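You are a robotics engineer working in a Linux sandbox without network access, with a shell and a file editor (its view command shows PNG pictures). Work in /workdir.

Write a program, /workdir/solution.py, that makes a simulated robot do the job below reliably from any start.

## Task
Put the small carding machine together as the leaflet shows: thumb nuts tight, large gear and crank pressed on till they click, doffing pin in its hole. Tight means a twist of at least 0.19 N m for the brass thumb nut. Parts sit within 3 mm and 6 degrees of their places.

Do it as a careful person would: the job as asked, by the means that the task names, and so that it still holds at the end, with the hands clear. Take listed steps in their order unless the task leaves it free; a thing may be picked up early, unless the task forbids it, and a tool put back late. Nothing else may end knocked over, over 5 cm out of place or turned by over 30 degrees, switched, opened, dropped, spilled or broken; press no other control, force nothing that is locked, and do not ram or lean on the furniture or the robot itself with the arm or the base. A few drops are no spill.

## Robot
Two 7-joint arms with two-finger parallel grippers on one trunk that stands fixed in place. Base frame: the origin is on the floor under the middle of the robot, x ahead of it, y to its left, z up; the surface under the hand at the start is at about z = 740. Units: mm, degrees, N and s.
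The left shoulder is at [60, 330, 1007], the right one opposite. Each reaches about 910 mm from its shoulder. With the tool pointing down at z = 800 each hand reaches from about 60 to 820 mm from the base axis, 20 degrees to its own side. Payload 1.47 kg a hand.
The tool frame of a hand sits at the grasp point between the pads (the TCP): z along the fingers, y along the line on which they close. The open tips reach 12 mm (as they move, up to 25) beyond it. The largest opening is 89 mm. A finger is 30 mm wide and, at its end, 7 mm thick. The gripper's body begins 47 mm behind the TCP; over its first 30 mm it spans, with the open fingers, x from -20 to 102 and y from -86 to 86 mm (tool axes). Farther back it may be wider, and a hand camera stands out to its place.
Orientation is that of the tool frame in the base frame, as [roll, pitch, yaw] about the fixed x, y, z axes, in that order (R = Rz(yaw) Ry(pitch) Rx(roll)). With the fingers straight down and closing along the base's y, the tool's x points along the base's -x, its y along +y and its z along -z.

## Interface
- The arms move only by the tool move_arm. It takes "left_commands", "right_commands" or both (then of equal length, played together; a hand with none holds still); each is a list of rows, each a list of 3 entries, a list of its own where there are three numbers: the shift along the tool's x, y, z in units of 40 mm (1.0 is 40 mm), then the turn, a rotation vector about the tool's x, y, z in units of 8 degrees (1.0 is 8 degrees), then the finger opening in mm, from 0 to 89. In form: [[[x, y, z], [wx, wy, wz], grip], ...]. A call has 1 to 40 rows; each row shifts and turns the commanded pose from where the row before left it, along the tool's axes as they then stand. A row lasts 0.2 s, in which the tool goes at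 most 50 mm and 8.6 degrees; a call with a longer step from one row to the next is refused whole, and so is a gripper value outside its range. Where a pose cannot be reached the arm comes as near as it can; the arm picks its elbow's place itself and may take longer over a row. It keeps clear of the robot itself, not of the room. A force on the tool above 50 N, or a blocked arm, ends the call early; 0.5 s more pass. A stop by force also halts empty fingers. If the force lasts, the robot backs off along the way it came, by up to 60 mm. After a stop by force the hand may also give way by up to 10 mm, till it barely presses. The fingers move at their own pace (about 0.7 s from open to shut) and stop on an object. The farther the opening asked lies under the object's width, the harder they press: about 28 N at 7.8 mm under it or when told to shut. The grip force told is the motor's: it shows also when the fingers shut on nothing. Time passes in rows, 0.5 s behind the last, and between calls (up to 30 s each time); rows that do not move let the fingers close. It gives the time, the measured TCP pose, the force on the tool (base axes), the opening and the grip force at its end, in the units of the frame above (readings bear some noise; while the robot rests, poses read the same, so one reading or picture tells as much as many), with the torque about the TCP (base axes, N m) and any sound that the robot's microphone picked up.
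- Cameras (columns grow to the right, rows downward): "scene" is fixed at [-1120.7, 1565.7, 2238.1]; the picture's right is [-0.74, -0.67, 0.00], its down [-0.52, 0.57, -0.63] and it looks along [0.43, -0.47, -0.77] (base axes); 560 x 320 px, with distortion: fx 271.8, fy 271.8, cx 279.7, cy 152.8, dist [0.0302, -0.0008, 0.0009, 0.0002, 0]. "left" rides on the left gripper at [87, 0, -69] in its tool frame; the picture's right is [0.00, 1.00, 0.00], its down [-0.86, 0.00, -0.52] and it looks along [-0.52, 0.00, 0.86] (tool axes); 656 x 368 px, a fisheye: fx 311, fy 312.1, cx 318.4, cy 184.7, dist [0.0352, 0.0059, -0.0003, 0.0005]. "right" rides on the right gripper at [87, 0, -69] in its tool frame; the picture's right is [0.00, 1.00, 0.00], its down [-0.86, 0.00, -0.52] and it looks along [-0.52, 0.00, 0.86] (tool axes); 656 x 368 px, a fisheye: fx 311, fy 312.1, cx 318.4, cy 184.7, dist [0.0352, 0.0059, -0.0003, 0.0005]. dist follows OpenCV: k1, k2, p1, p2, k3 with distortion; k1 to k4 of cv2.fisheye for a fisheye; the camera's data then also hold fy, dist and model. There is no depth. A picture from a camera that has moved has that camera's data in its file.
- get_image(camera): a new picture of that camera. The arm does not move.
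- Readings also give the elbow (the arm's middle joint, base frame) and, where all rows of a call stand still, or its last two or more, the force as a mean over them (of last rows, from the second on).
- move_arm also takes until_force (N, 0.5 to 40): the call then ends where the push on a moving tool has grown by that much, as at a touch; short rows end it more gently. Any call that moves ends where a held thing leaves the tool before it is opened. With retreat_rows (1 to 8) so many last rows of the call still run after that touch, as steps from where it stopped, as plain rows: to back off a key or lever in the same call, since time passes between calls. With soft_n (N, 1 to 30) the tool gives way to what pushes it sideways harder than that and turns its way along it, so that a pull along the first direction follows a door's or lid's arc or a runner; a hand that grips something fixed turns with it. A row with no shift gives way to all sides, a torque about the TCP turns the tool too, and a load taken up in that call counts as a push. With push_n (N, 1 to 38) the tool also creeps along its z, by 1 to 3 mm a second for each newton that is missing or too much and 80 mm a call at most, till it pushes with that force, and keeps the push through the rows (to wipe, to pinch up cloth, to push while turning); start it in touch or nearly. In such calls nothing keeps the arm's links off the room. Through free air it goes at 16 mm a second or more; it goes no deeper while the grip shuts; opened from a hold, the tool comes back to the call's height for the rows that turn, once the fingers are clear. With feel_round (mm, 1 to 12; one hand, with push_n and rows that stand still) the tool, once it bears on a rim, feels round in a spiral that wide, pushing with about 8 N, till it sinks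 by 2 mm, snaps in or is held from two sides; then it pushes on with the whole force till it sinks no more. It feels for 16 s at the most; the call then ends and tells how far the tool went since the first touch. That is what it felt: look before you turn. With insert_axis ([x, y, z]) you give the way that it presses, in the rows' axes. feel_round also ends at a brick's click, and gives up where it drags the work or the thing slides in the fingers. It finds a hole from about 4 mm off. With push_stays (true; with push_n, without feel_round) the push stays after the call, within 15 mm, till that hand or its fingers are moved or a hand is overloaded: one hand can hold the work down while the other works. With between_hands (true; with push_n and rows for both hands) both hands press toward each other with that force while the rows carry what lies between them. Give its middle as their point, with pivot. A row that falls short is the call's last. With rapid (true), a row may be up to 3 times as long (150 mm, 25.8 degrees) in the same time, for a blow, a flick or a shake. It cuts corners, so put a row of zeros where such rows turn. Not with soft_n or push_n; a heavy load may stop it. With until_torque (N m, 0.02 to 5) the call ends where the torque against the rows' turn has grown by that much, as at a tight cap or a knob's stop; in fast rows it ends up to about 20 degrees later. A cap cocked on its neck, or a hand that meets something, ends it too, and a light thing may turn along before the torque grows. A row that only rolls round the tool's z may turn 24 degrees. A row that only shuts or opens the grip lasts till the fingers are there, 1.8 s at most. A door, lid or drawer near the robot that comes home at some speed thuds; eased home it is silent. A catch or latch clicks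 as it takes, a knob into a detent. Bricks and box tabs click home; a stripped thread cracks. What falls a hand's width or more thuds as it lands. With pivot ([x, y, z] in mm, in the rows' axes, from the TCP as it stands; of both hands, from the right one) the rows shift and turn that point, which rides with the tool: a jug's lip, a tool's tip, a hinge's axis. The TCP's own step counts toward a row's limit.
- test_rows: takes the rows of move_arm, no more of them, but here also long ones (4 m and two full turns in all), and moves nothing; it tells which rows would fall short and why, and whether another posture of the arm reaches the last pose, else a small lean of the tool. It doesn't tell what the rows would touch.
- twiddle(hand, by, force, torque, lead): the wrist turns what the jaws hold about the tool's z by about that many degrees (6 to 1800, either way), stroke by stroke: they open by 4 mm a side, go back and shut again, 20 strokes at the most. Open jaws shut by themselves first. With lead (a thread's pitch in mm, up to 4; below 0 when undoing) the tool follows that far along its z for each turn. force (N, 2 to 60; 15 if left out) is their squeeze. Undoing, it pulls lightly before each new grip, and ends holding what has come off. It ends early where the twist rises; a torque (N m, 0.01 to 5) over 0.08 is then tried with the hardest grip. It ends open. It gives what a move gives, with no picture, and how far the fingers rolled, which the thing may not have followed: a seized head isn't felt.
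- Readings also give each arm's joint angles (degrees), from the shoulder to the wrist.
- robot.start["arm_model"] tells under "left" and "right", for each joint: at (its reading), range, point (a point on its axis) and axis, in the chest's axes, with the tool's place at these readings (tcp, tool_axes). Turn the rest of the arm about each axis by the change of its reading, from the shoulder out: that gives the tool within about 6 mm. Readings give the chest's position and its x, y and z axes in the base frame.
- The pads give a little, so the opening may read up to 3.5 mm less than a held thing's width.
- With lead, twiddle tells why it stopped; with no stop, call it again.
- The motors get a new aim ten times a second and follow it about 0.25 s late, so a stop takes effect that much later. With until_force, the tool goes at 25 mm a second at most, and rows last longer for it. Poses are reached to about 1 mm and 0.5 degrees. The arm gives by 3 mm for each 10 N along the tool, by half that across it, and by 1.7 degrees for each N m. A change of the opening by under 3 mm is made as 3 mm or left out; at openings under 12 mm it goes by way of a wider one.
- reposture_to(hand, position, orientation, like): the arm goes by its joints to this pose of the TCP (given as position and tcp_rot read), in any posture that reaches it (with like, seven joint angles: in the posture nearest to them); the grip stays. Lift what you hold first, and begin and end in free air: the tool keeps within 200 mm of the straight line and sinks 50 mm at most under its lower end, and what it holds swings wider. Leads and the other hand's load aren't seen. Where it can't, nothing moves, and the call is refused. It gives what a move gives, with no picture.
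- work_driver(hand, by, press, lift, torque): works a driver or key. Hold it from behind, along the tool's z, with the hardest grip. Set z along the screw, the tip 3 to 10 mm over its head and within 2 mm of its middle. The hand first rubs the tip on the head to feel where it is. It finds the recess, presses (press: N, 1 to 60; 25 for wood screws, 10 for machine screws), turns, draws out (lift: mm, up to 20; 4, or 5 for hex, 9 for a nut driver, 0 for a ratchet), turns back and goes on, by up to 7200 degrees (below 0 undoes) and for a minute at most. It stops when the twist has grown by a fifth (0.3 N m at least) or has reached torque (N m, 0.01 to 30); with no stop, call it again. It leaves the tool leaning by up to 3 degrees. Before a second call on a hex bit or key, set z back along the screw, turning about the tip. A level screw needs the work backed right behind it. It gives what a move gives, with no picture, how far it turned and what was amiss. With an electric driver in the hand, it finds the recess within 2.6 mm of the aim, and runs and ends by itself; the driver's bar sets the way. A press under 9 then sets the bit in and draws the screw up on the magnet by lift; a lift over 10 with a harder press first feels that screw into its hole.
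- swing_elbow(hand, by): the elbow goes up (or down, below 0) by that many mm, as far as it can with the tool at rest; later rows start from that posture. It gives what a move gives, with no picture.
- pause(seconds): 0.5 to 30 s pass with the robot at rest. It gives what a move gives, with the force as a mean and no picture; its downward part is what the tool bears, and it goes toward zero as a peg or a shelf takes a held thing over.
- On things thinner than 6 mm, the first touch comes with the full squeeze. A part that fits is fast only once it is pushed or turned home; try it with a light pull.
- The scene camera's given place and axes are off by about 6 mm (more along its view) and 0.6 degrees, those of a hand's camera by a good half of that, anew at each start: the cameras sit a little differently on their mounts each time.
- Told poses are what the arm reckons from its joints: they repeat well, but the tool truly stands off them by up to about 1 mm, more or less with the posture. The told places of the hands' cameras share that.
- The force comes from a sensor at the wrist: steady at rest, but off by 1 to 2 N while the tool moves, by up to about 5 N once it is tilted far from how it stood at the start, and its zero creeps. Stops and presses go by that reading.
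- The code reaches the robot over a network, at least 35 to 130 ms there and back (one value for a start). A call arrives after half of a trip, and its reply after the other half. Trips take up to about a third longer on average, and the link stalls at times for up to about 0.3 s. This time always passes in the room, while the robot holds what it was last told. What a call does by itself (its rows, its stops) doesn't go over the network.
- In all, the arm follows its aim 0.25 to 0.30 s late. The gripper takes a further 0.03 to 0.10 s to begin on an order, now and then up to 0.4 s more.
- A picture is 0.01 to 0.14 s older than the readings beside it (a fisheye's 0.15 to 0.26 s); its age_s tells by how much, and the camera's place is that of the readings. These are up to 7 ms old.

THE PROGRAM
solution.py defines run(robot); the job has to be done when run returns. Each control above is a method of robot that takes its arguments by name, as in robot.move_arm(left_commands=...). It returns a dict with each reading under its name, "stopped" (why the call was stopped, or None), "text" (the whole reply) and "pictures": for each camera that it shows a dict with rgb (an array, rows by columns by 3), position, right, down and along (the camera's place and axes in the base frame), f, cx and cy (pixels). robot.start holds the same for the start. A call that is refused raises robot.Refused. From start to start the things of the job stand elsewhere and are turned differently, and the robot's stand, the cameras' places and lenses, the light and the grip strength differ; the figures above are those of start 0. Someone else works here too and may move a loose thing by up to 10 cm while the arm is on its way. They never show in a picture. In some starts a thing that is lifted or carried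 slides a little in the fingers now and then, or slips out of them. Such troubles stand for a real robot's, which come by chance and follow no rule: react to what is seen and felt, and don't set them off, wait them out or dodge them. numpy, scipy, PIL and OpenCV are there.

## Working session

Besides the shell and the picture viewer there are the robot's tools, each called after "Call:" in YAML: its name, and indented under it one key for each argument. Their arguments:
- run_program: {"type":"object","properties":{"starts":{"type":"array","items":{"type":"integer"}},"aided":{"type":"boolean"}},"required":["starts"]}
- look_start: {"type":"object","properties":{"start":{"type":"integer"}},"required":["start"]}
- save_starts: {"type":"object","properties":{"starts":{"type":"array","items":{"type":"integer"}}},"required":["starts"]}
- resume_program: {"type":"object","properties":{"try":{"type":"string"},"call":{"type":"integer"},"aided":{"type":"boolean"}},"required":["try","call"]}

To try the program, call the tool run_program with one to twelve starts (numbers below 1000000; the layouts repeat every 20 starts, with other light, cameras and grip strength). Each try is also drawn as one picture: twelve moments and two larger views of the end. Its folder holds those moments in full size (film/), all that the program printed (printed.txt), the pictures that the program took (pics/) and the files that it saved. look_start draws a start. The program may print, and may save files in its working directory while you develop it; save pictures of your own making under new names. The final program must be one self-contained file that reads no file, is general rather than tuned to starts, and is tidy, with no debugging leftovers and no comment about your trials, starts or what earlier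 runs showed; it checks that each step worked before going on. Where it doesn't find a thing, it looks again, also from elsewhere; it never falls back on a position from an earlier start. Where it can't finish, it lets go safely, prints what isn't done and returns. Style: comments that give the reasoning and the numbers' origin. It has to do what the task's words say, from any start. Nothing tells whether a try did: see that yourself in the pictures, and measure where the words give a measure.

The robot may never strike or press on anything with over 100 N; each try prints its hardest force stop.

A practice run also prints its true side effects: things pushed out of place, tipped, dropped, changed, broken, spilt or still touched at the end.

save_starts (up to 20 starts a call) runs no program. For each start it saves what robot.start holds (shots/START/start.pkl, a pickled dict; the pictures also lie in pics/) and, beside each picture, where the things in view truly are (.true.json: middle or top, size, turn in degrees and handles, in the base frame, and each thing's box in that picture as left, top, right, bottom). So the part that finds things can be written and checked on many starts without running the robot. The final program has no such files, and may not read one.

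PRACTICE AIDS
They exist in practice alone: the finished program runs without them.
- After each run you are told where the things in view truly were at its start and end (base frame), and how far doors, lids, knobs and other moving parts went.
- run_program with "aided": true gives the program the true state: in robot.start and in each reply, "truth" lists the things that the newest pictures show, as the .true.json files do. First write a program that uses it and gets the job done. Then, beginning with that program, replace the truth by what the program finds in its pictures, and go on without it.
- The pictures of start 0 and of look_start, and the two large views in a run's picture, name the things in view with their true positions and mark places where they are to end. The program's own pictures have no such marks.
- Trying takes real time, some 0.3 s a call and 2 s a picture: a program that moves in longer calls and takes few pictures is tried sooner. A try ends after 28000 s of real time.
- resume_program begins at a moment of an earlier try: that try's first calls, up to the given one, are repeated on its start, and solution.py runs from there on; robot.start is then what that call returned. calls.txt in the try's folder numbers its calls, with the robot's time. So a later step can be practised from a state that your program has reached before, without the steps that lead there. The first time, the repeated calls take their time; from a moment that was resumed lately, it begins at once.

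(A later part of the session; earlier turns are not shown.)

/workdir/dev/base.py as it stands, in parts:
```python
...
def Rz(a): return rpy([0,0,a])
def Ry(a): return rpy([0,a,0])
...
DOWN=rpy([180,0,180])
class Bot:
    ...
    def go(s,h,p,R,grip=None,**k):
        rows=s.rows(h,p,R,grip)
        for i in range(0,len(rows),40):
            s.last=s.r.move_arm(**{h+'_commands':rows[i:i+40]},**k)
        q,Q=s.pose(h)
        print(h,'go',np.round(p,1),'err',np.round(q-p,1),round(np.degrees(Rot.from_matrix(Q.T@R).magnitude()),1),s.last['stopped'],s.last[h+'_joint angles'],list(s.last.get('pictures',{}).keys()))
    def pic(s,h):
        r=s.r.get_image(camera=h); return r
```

```bash
cd /workdir; cat > dev/cam.py <<'E'
import numpy as np, cv2, json
def load(path):
    c=json.load(open(path.replace('.png','.json'))); c['rgb']=cv2.imread(path)[:,:,::-1].copy(); return c
def proj(c,P):
    P=np.atleast_2d(np.array(P,float))-c['position']
    X=np.stack([P@np.array(c[k]) for k in('right','down','along')],-1)
    r=np.hypot(X[...,0],X[...,1])+1e-9; t=np.arctan2(r,X[...,2]); k=c['dist']
    d=t*(1+k[0]*t**2+k[1]*t**4+k[2]*t**6+k[3]*t**8)
    return np.stack([c['cx']+c['f']*d*X[...,0]/r,c['cy']+c['fy']*d*X[...,1]/r],-1)
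def ray(c,uv):
    uv=np.atleast_2d(np.array(uv,float)); x=(uv[...,0]-c['cx'])/c['f']; y=(uv[...,1]-c['cy'])/c['fy']
    d=np.hypot(x,y)+1e-12; t=d.copy(); k=c['dist']
    for _ in range(8): t=d/(1+k[0]*t**2+k[1]*t**4+k[2]*t**6+k[3]*t**8)
    v=np.stack([np.sin(t)*x/d,np.sin(t)*y/d,np.cos(t)],-1)
    return v@np.array([c['right'],c['down'],c['along']])
def onz(c,uv,z):
    v=ray(c,uv); p=np.array(c['position']); return p+v*((z-p[2])/v[...,2:3])
def tri(obs):
    A=np.zeros((3,3)); b=np.zeros(3)
    for c,uv in obs:
        v=ray(c,uv)[0]; v/=np.linalg.norm(v); M=np.eye(3)-np.outer(v,v); A+=M; b+=M@np.array(c['position'])
    return np.linalg.solve(A,b)
def warp(c,o,ex,ey,w,h,res):
    u,v=np.meshgrid(np.arange(int(w/res))*res,np.arange(int(h/res))*res)
    P=np.array(o,float)+u[...,None]*np.array(ex,float)+v[...,None]*np.array(ey,float)
    uv=proj(c,P).astype(np.float32)
    return cv2.remap(c['rgb'],uv[...,0],uv[...,1],cv2.INTER_CUBIC)
E
python3 - <<'E'
import sys; sys.path.insert(0,'dev')
from cam import *
r=load('shots/0/pics/000_right.png'); l=load('shots/0/pics/000_left.png')
print(onz(r,[[358,258],[553,258]],745), onz(l,[[374,258],[160,255]],745))
E
```

```text
[[ 712.14195802 -117.92607349  745.        ]
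 [ 749.26736577  311.95616889  745.        ]] [[ 735.57489805  302.77559682  745.        ]
 [ 739.47997803 -116.00774841  745.        ]]
```

```bash
cd /workdir; cat > dev/e1.py <<'E'
def run(robot):
    b=Bot(robot)
    CAM=np.array([87,0,-69.]); AL=np.array([-.517,0,.856])
    def look(h,campos,pitch,yaw=0):
        R=Rz(yaw)@Ry(-pitch)@DOWN
        b.go(h,np.array(campos)-R@CAM,R)
        r=b.pic(h); return r
    b.go('right',[400,-350,1085],DOWN)
    r=look('left',[500,100,1050],30)
    print(b.last['text']); print(r['text']); print(r.keys())
    for y in (250,150,50,-50):
        for x,z in ((600,1020),(580,940)):
            look('left',[x,y,z],35)
E
cat dev/base.py dev/e1.py > solution.py
```

```text
(no output)
```

Call:
run_program:
  starts: [0]

```text
start 0: the program ran to its end; ended at 15 s after 19 calls; force stops 0; side effects: none; picture: runs/003_start0/film.png
truly, at the start (base frame, mm): carder frame middle [530.0, -68.0, 792.0], turned -17.0 degrees; bronze bearing block middle [461.0, 321.0, 757.0], turned -90.0 degrees; bronze bearing block middle [416.0, 260.0, 757.0], turned -90.0 degrees; bronze bearing block middle [406.0, 320.0, 757.0], turned -90.0 degrees; bronze bearing block middle [362.0, 215.0, 757.0], turned -90.0 degrees; white feed pan middle [601.0, 245.0, 767.0], turned -90.0 degrees; small toothed roller middle [541.0, -279.0, 767.0], turned -80.0 degrees; large toothed drum middle [555.0, -404.0, 800.0], turned -80.0 degrees; dark cap rail middle [521.0, 420.0, 759.0], turned 0.0 degrees; black brush post middle [481.0, 281.0, 795.0], turned -90.0 degrees; dark cap rail middle [521.0, 376.0, 759.0], turned 0.0 degrees; black brush post middle [482.0, 245.0, 795.0], turned -90.0 degrees; small orange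 gear middle [431.0, -433.0, 755.0], turned 179.0 degrees; small packing brush middle [578.0, 330.0, 760.0], turned -90.0 degrees; red doffing pin middle [483.0, 207.0, 805.0], turned -90.0 degrees; brass thumb nut middle [353.0, 417.0, 755.0], turned -90.0 degrees
truly, at the end (base frame, mm): carder frame middle [530.0, -68.0, 792.0], turned -17.0 degrees; bronze bearing block middle [461.0, 321.0, 757.0], turned -90.0 degrees; bronze bearing block middle [416.0, 260.0, 757.0], turned -90.0 degrees; bronze bearing block middle [406.0, 320.0, 757.0], turned -90.0 degrees; bronze bearing block middle [362.0, 215.0, 757.0], turned -90.0 degrees; white feed pan middle [601.0, 245.0, 767.0], turned -90.0 degrees; small toothed roller middle [541.0, -279.0, 767.0], turned -80.0 degrees; large toothed drum middle [555.0, -404.0, 800.0], turned -80.0 degrees; dark cap rail middle [521.0, 420.0, 759.0], turned 0.0 degrees; black brush post middle [481.0, 281.0, 795.0], turned -90.0 degrees; dark cap rail middle [521.0, 376.0, 759.0], turned 0.0 degrees; black brush post middle [482.0, 245.0, 795.0], turned -90.0 degrees; small orange gear middle [431.0, -433.0, 755.0], turned 179.0 degrees; small packing brush middle [578.0, 330.0, 760.0], turned -90.0 degrees; red doffing pin middle [483.0, 207.0, 805.0], turned -90.0 degrees; brass thumb nut middle [353.0, 417.0, 755.0], turned -90.0 degrees
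right go [ 400 -350 1085] err [ 0.  -0.7 -0.1] 0.1 None [68.2, -47.4, -45.5, 120.6, -31.9, 95.5, -149.9] []
left go [ 609.8  100.  1033.7] err [ 0.1 -0.5 -0.3] 0.4 None [37.2, 4.6, -11.5, 110.8, -18.5, 39.1, -142.3] []
t: 3.4
left_position: [609.9, 99.5, 1033.4]
left_tcp_rot: [180.0, 29.6, 180.0]
left_ft_force: [-0.1, 0.1, 0.3]
left_wrist_torque: [-0.01, 0.03, -0.01]
left_width: 88.8
left_grip_force: 0.1
left_joint angles: [37.2, 4.6, -11.5, 110.8, -18.5, 39.1, -142.3]
left_elbow: [126.0, 292.9, 1295.0]
right_position: [399.9, -350.4, 1084.9]
right_tcp_rot: [180.0, 0.1, -180.0]
right_ft_force: [0.3, 0.1, -0.1]
right_wrist_torque: [-0.01, 0.06, 0.0]
right_width: 88.8
right_grip_force: 0.1
right_joint angles: [68.2, -47.3, -45.5, 120.6, -31.9, 95.6, -149.9]
right_elbow: [24.1, -520.9, 1233.0]
left joints allow a turn about the tool's z of: [30.0, -320.0]
chest position: [0.2, -0.0, 1007.1]
chest axes: [[1.0, -0.0001, 0.0], [0.0001, 1.0, 0.0], [0.0, 0.0, 1.0]]
taken
dict_keys(['stopped', 'text', 'taken', 'pictures'])
left go [ 710.8  250.  1013.4] err [0.1 0.8 1.5] 0.3 None [20.7, 13.4, -14.0, 107.5, -3.1, 24.5, -169.6] []
left go [690.8 250.  933.4] err [ 0.9 -0.6  0.3] 0.5 None [20.7, 16.7, -13.8, 117.7, -5.4, 11.0, -166.4] []
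left go [ 710.8  150.  1013.4] err [ 0.9  1.3 -2.1] 0.8 None [30.4, 18.4, -14.9, 100.3, -11.6, 29.4, -153.2] []
left go [690.8 150.  933.4] err [ 0.3 -1.   1.4] 0.6 None [31.7, 20.4, -16.2, 111.2, -16.7, 15.9, -147.6] []
left go [ 710.8   50.  1013.4] err [ 0.5  1.4 -0.5] 0.2 None [39.2, 25.9, -16.0, 89.1, -14.2, 35.2, -143.8] []
left go [690.8  50.  933.4] err [-0.3 -2.1  0.3] 0.3 None [41.5, 27.7, -17.6, 99.7, -19.4, 23.7, -136.0] []
left go [ 710.8  -50.  1013.4] err [-0.9  0.5 -0.1] 0.3 None [43.1, 37.2, -12.9, 70.3, -16.0, 45.0, -136.9] []
left go [690.8 -50.  933.4] err [ 0.6 -0.1 -0.9] 0.2 None [47.2, 37.8, -16.8, 83.3, -18.2, 32.4, -130.7] []
```

```bash
cd /workdir; ls -R runs/003_start0 | head -60; cat runs/003_start0/calls.txt
```

```text
runs/003_start0:
calls.txt
film
film.png
pics
printed.txt
solution.py

runs/003_start0/film:
00_0s.png
01_0s.png
02_5s.png
03_5s.png
04_5s.png
05_5s.png
06_11s.png
07_11s.png
08_11s.png
09_11s.png
10_15s.png
11_15s.png

runs/003_start0/pics:
000_left.json
000_left.png
000_right.json
000_right.png
000_scene.json
000_scene.png
003_left.json
003_left.png
006_left.json
006_left.png
008_left.json
008_left.png
010_left.json
010_left.png
012_left.json
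012_left.png
015_left.json
015_left.png
017_left.json
017_left.png
019_left.json
019_left.png
021_left.json
021_left.png
1 1.6 s move_arm
2 3.4 s move_arm
3 3.4 s get_image
4 5.2 s move_arm
5 5.2 s get_image
6 6.3 s move_arm
7 6.4 s get_image
8 7.6 s move_arm
9 7.7 s get_image
10 8.7 s move_arm
11 8.8 s get_image
12 10.8 s move_arm
13 10.9 s get_image
14 12.8 s move_arm
15 12.8 s get_image
16 14.1 s move_arm
17 14.2 s get_image
18 15.4 s move_arm
19 15.4 s get_image
```

View /workdir/runs/003_start0/film.png

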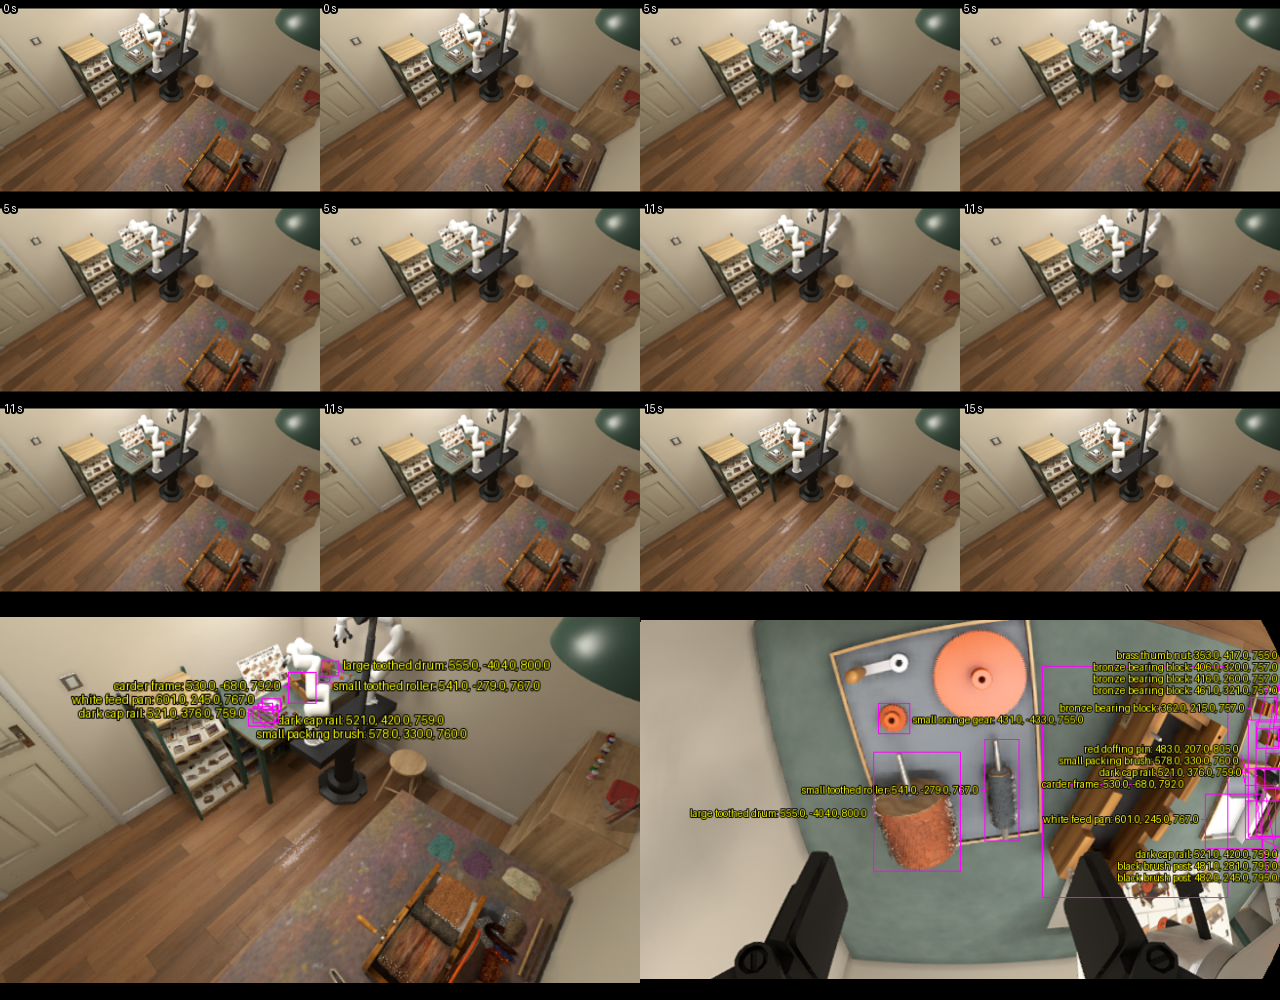

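```bash
cd /workdir; python3 - <<'E'
import cv2,numpy as np
ims=[cv2.imread(f'runs/003_start0/pics/{n:03d}_left.png')[::-1,::-1] for n in (3,6,8,10,12,15,17,19)]
cv2.imwrite('tmp/a.png',np.vstack([np.hstack(ims[i:i+2]) for i in range(0,8,2)]))
E
```

```text
(no output)
```

View /workdir/tmp/a.png

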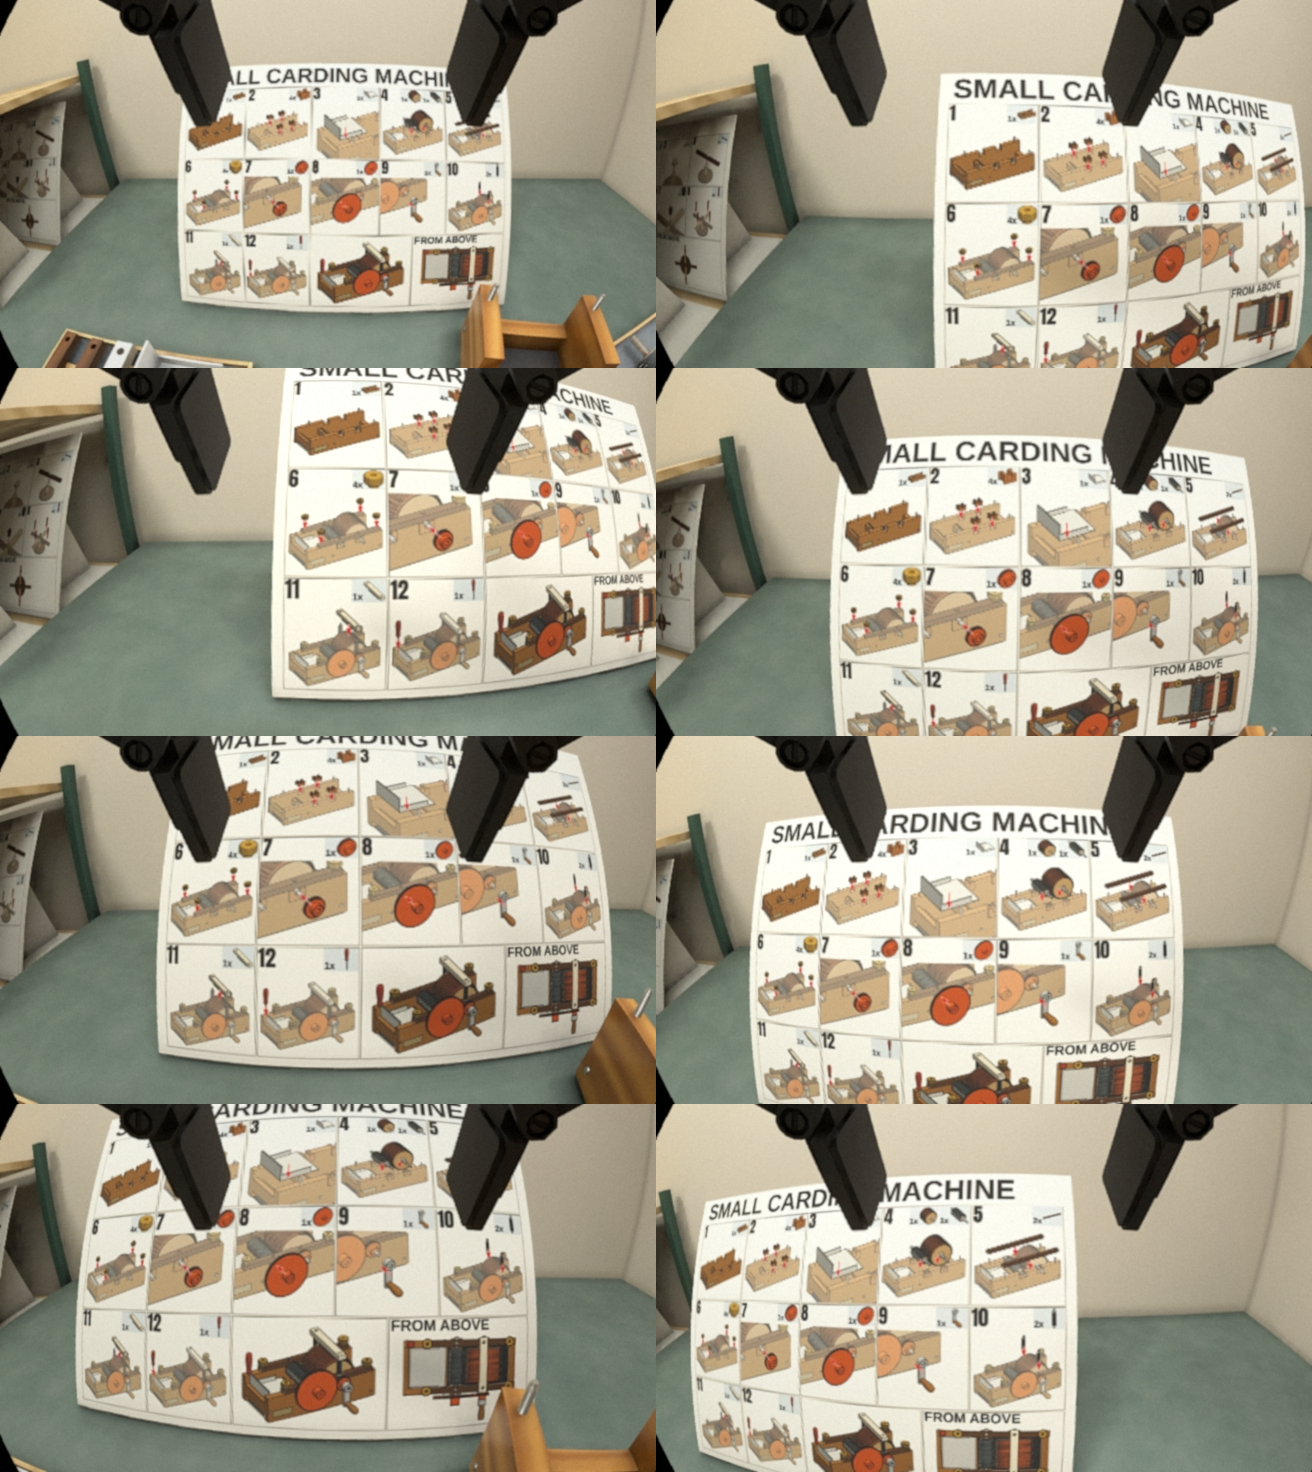

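```bash
cd /workdir; python3 - <<'E'
import sys; sys.path.insert(0,'dev')
from cam import *
C={n:load(f'runs/003_start0/pics/{n:03d}_left.png') for n in (3,6,8,10,12,15,17,19)}
pos={3:(0,0),6:(656,0),8:(0,368),10:(656,368),12:(0,736),15:(656,736),17:(0,1104),19:(656,1104)}
def o(n,u,v): return (C[n],(655-(u-pos[n][0]),367-(v-pos[n][1])))
print('TL',tri([o(6,940,74),o(15,765,822)]))
print('TR',tri([o(10,1245,458),o(19,1071,1176)]))
print('BL',tri([o(8,273,696),o(12,159,1052),o(17,78,1404)]))
E
```

```text
TL [ 891.27418856  298.44978625 1004.1115424 ]
TR [ 877.97047277 -121.30613041 1003.65502001]
BL [739.4078015  298.19631828 747.75333048]
```

```bash
cd /workdir; cat > dev/e1.py <<'E'
def run(robot):
    b=Bot(robot)
    CAM=np.array([87,0,-69.]); AL=np.array([-.517,0,.856])
    TL=np.array([891,298,1004.]); BL=np.array([739,298,748.]); TR=np.array([880,-121,1004.])
    n=np.cross(BL-TL,TR-TL); n/=np.linalg.norm(n); n*=np.sign(n[2])
    def look(h,campos,pitch,yaw=0):
        R=Rz(yaw)@Ry(-pitch)@DOWN
        b.go(h,np.array(campos)-R@CAM,R)
        r=b.pic(h); return r
    b.go('right',[400,-350,1085],DOWN)
    R=Ry(-28)@DOWN
    b.go('left',[650,250,1050],R)
    for j,v in enumerate((0.23,0.53,0.83)):
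        us=(0.12,0.31,0.5,0.69,0.88)
        for u in (us if j%2==0 else us[::-1]):
            if j==2 and u>0.8: u=0.8
            P=TL+(TR-TL)*u+(BL-TL)*v
            look('left',P+n*(135 if not (j==2 and u>0.75) else 160),28)
    b.go('left',[650,0,1050],R)
E
cat dev/base.py dev/e1.py > solution.py
```

```text
(no output)
```

Call:
run_program:
  starts: [0]

```text
start 0: the program ran to its end; ended at 26 s after 33 calls; force stops 0; side effects: none; picture: runs/004_start0/film.png
truly, at the start (base frame, mm): carder frame middle [530.0, -68.0, 792.0], turned -17.0 degrees; bronze bearing block middle [461.0, 321.0, 757.0], turned -90.0 degrees; bronze bearing block middle [416.0, 260.0, 757.0], turned -90.0 degrees; bronze bearing block middle [406.0, 320.0, 757.0], turned -90.0 degrees; bronze bearing block middle [362.0, 215.0, 757.0], turned -90.0 degrees; white feed pan middle [601.0, 245.0, 767.0], turned -90.0 degrees; small toothed roller middle [541.0, -279.0, 767.0], turned -80.0 degrees; large toothed drum middle [555.0, -404.0, 800.0], turned -80.0 degrees; dark cap rail middle [521.0, 420.0, 759.0], turned 0.0 degrees; black brush post middle [481.0, 281.0, 795.0], turned -90.0 degrees; dark cap rail middle [521.0, 376.0, 759.0], turned 0.0 degrees; black brush post middle [482.0, 245.0, 795.0], turned -90.0 degrees; small orange gear middle [431.0, -433.0, 755.0], turned 179.0 degrees; small packing brush middle [578.0, 330.0, 760.0], turned -90.0 degrees; red doffing pin middle [483.0, 207.0, 805.0], turned -90.0 degrees; brass thumb nut middle [353.0, 417.0, 755.0], turned -90.0 degrees
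truly, at the end (base frame, mm): carder frame middle [530.0, -68.0, 792.0], turned -17.0 degrees; bronze bearing block middle [461.0, 321.0, 757.0], turned -90.0 degrees; bronze bearing block middle [416.0, 260.0, 757.0], turned -90.0 degrees; bronze bearing block middle [406.0, 320.0, 757.0], turned -90.0 degrees; bronze bearing block middle [362.0, 215.0, 757.0], turned -90.0 degrees; white feed pan middle [601.0, 245.0, 767.0], turned -90.0 degrees; small toothed roller middle [541.0, -279.0, 767.0], turned -80.0 degrees; large toothed drum middle [555.0, -404.0, 800.0], turned -80.0 degrees; dark cap rail middle [521.0, 420.0, 759.0], turned 0.0 degrees; black brush post middle [481.0, 281.0, 795.0], turned -90.0 degrees; dark cap rail middle [521.0, 376.0, 759.0], turned 0.0 degrees; black brush post middle [482.0, 245.0, 795.0], turned -90.0 degrees; small orange gear middle [431.0, -433.0, 755.0], turned 179.0 degrees; small packing brush middle [578.0, 330.0, 760.0], turned -90.0 degrees; red doffing pin middle [483.0, 207.0, 805.0], turned -90.0 degrees; brass thumb nut middle [353.0, 417.0, 755.0], turned -90.0 degrees
right go [ 400 -350 1085] err [-0.4 -0.2  0.4] 0.2 None [68.2, -47.5, -45.4, 120.6, -31.8, 95.6, -149.9] []
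left go [ 650  250 1050] err [ 0.2 -0.4  0.1] 0.1 None [31.3, 3.5, -23.0, 109.9, -4.4, 39.4, -168.7] []
left go [847.9 250.8 993.9] err [0.1 0.  1.2] 0.2 None [11.0, 50.6, -9.6, 48.5, 5.3, 53.4, -175.5] []
left go [845.8 171.2 993.9] err [0.2 0.1 1.7] 0.5 None [16.5, 57.2, -10.1, 36.7, 2.5, 59.0, -167.3] []
left go [843.7  91.5 993.9] err [-0.1 48.6 -0. ] 0.2 None [17.3, 65.2, -9.0, 22.2, 1.3, 65.6, -165.0] []
left go [841.6  11.9 993.9] err [-5.000e-01  1.191e+02 -1.000e-01] 0.5 None [18.6, 61.0, -8.7, 30.0, 0.3, 61.7, -163.8] []
left go [839.5 -67.7 993.9] err [-1.000e-01  1.896e+02 -1.500e+00] 0.5 None [18.6, 65.9, -8.7, 21.0, 0.3, 66.0, -163.0] []
left go [793.9 -67.7 917.1] err [ 25.6 114.7  43.6] 0.3 None [24.9, 69.7, -10.4, 19.1, -0.9, 65.3, -156.2] []
left go [796.   11.9 917.1] err [-0.7  0.7 -0.8] 0.2 None [31.4, 58.6, -12.0, 46.9, -2.9, 50.1, -151.4] []
left go [798.1  91.5 917.1] err [-0.3 -1.3  0.8] 0.2 None [26.2, 48.3, -10.3, 64.9, -2.9, 40.9, -157.3] []
left go [800.2 171.2 917.1] err [0.  1.3 0.1] 0.4 None [18.9, 42.4, -8.1, 75.4, -2.2, 34.9, -164.2] []
left go [802.3 250.8 917.1] err [ 0.7 -1.4  0.3] 0.3 None [6.9, 39.9, -0.2, 78.8, -5.6, 33.9, -169.2] []
left go [756.7 250.8 840.3] err [-0.6  0.1 -0.3] 0.2 None [3.4, 37.5, 3.4, 96.9, -14.8, 18.2, -161.3] []
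left go [754.6 171.2 840.3] err [ 0.5  0.  -0.1] 0.2 None [13.2, 39.8, 0.2, 92.3, -18.0, 21.4, -151.3] []
left go [752.5  91.5 840.3] err [ 0.   1.4 -0.1] 0.5 None [21.1, 43.9, -1.1, 84.4, -20.1, 27.0, -143.7] []
left go [750.4  11.9 840.3] err [-0.3 -0.5  0.1] 0.1 None [27.9, 50.5, -1.4, 72.5, -21.1, 33.5, -137.6] []
left go [727.7 -33.6 853.1] err [-0.9  0.4  0.7] 0.3 None [33.5, 49.6, -3.5, 71.6, -19.8, 36.1, -134.6] []
left go [ 650    0 1050] err [-0.2  0.8  0.1] 0.4 None [32.9, 21.6, 0.4, 84.1, -18.8, 51.9, -137.9] []
```

```bash
cd /workdir; python3 - <<'E'
import sys,glob; sys.path.insert(0,'dev')
from cam import *
fs=sorted(glob.glob('runs/004_start0/pics/*_left.png'))[1:]
C=[load(f) for f in fs]
TL=np.array([891,298,1004.]); BL=np.array([739,298,748.]); TR=np.array([880,-121,1004.])
ex=(TR-TL)/np.linalg.norm(TR-TL); ey=(BL-TL)/np.linalg.norm(BL-TL)
out=[]
for j,v in enumerate((0.23,0.53,0.83)):
    row=[]
    for u in (0.12,0.31,0.5,0.69,0.88):
        P=TL+(TR-TL)*u+(BL-TL)*v
        c=min(C,key=lambda c:np.linalg.norm(np.array(c['position'])-P))
        row.append(warp(c,P-ex*47-ey*47,ex,ey,94,94,0.2))
    out+=row
out=[o[:,:,::-1] for o in out]
cv2.imwrite('tmp/a.png',np.vstack([np.hstack(out[0:3]),np.hstack(out[3:6])]))
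cv2.imwrite('tmp/b.png',np.vstack([np.hstack(out[6:9]),np.hstack(out[9:12])]))
r=[]
for u in (0.55,0.84):
    P=TL+(TR-TL)*u+(BL-TL)*0.83
    c=min(C,key=lambda c:np.linalg.norm(np.array(c['position'])-P))
    r.append(warp(c,P-ex*65-ey*47,ex,ey,130,94,0.18)[:,:,::-1])
cv2.imwrite('tmp/c.png',np.hstack(r))
E
```

```text
(no output)
```

View /workdir/tmp/a.png

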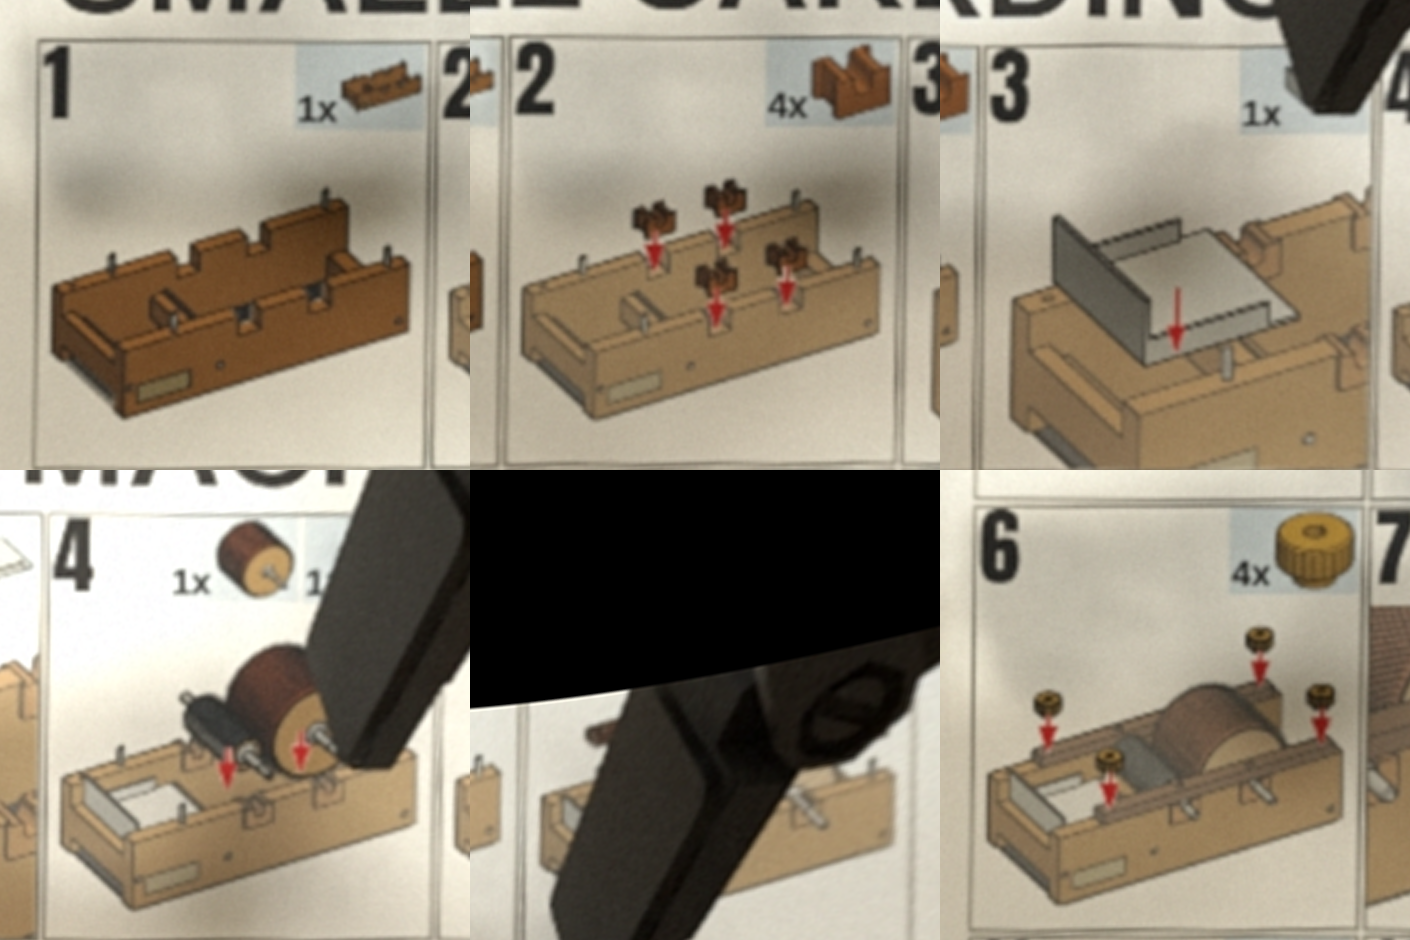

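View /workdir/tmp/b.png

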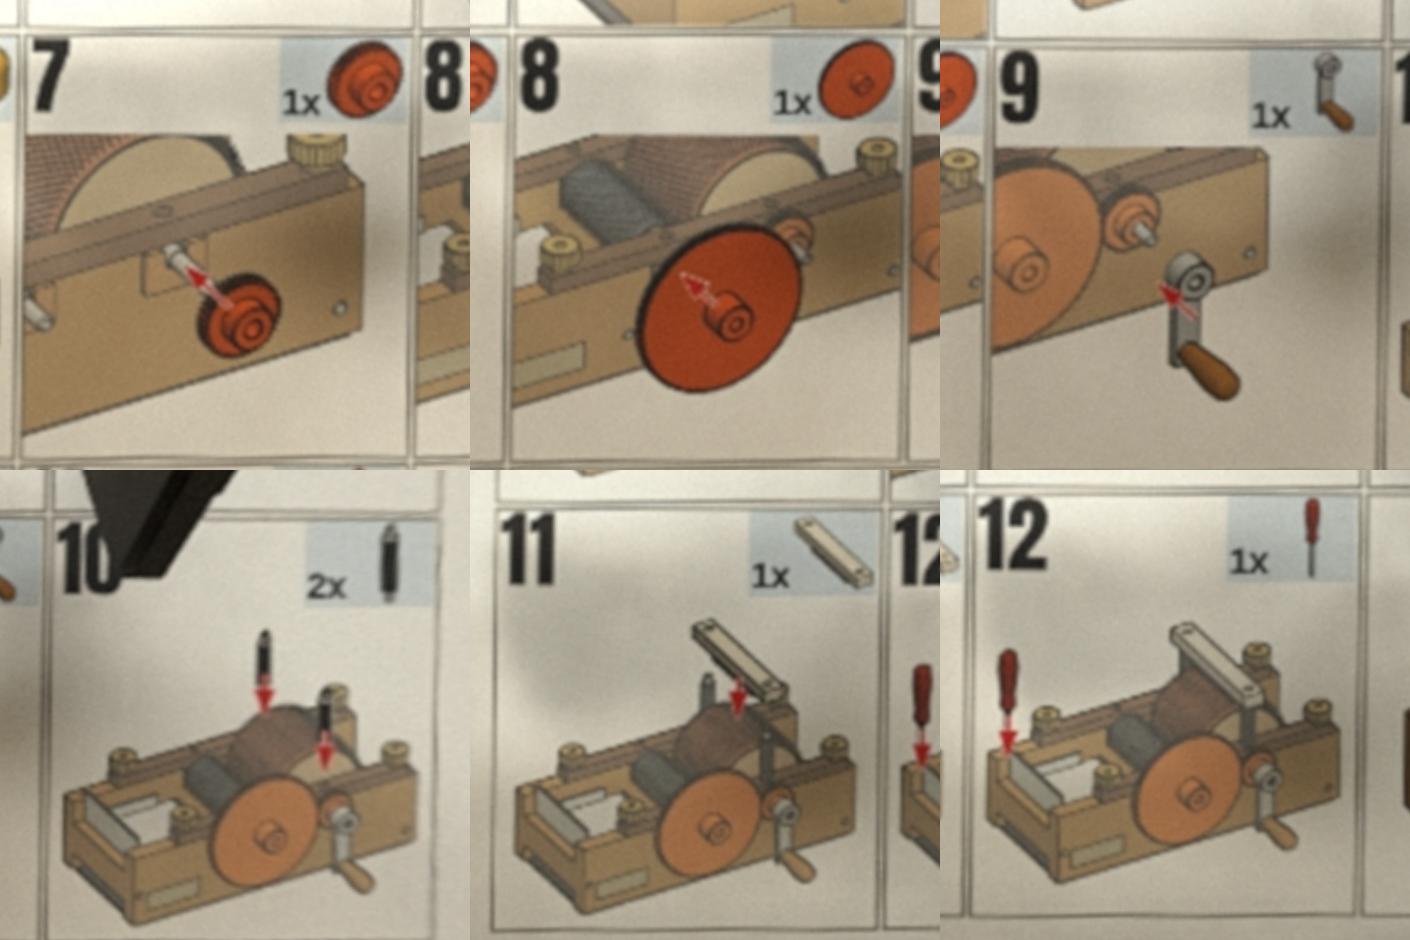

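View /workdir/tmp/c.png

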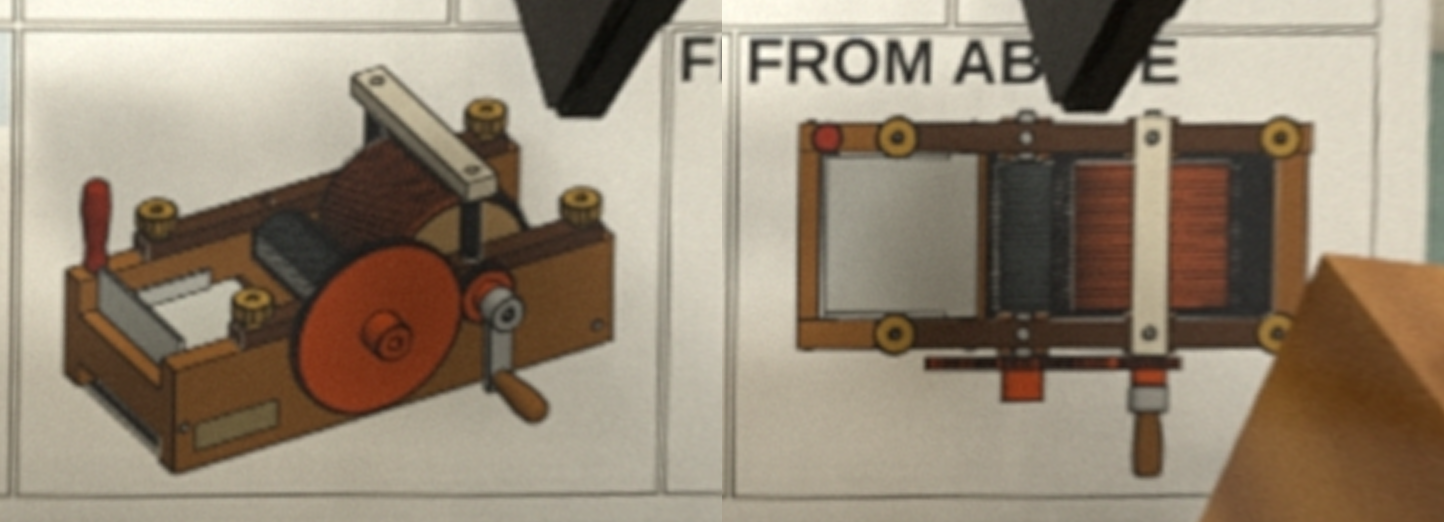

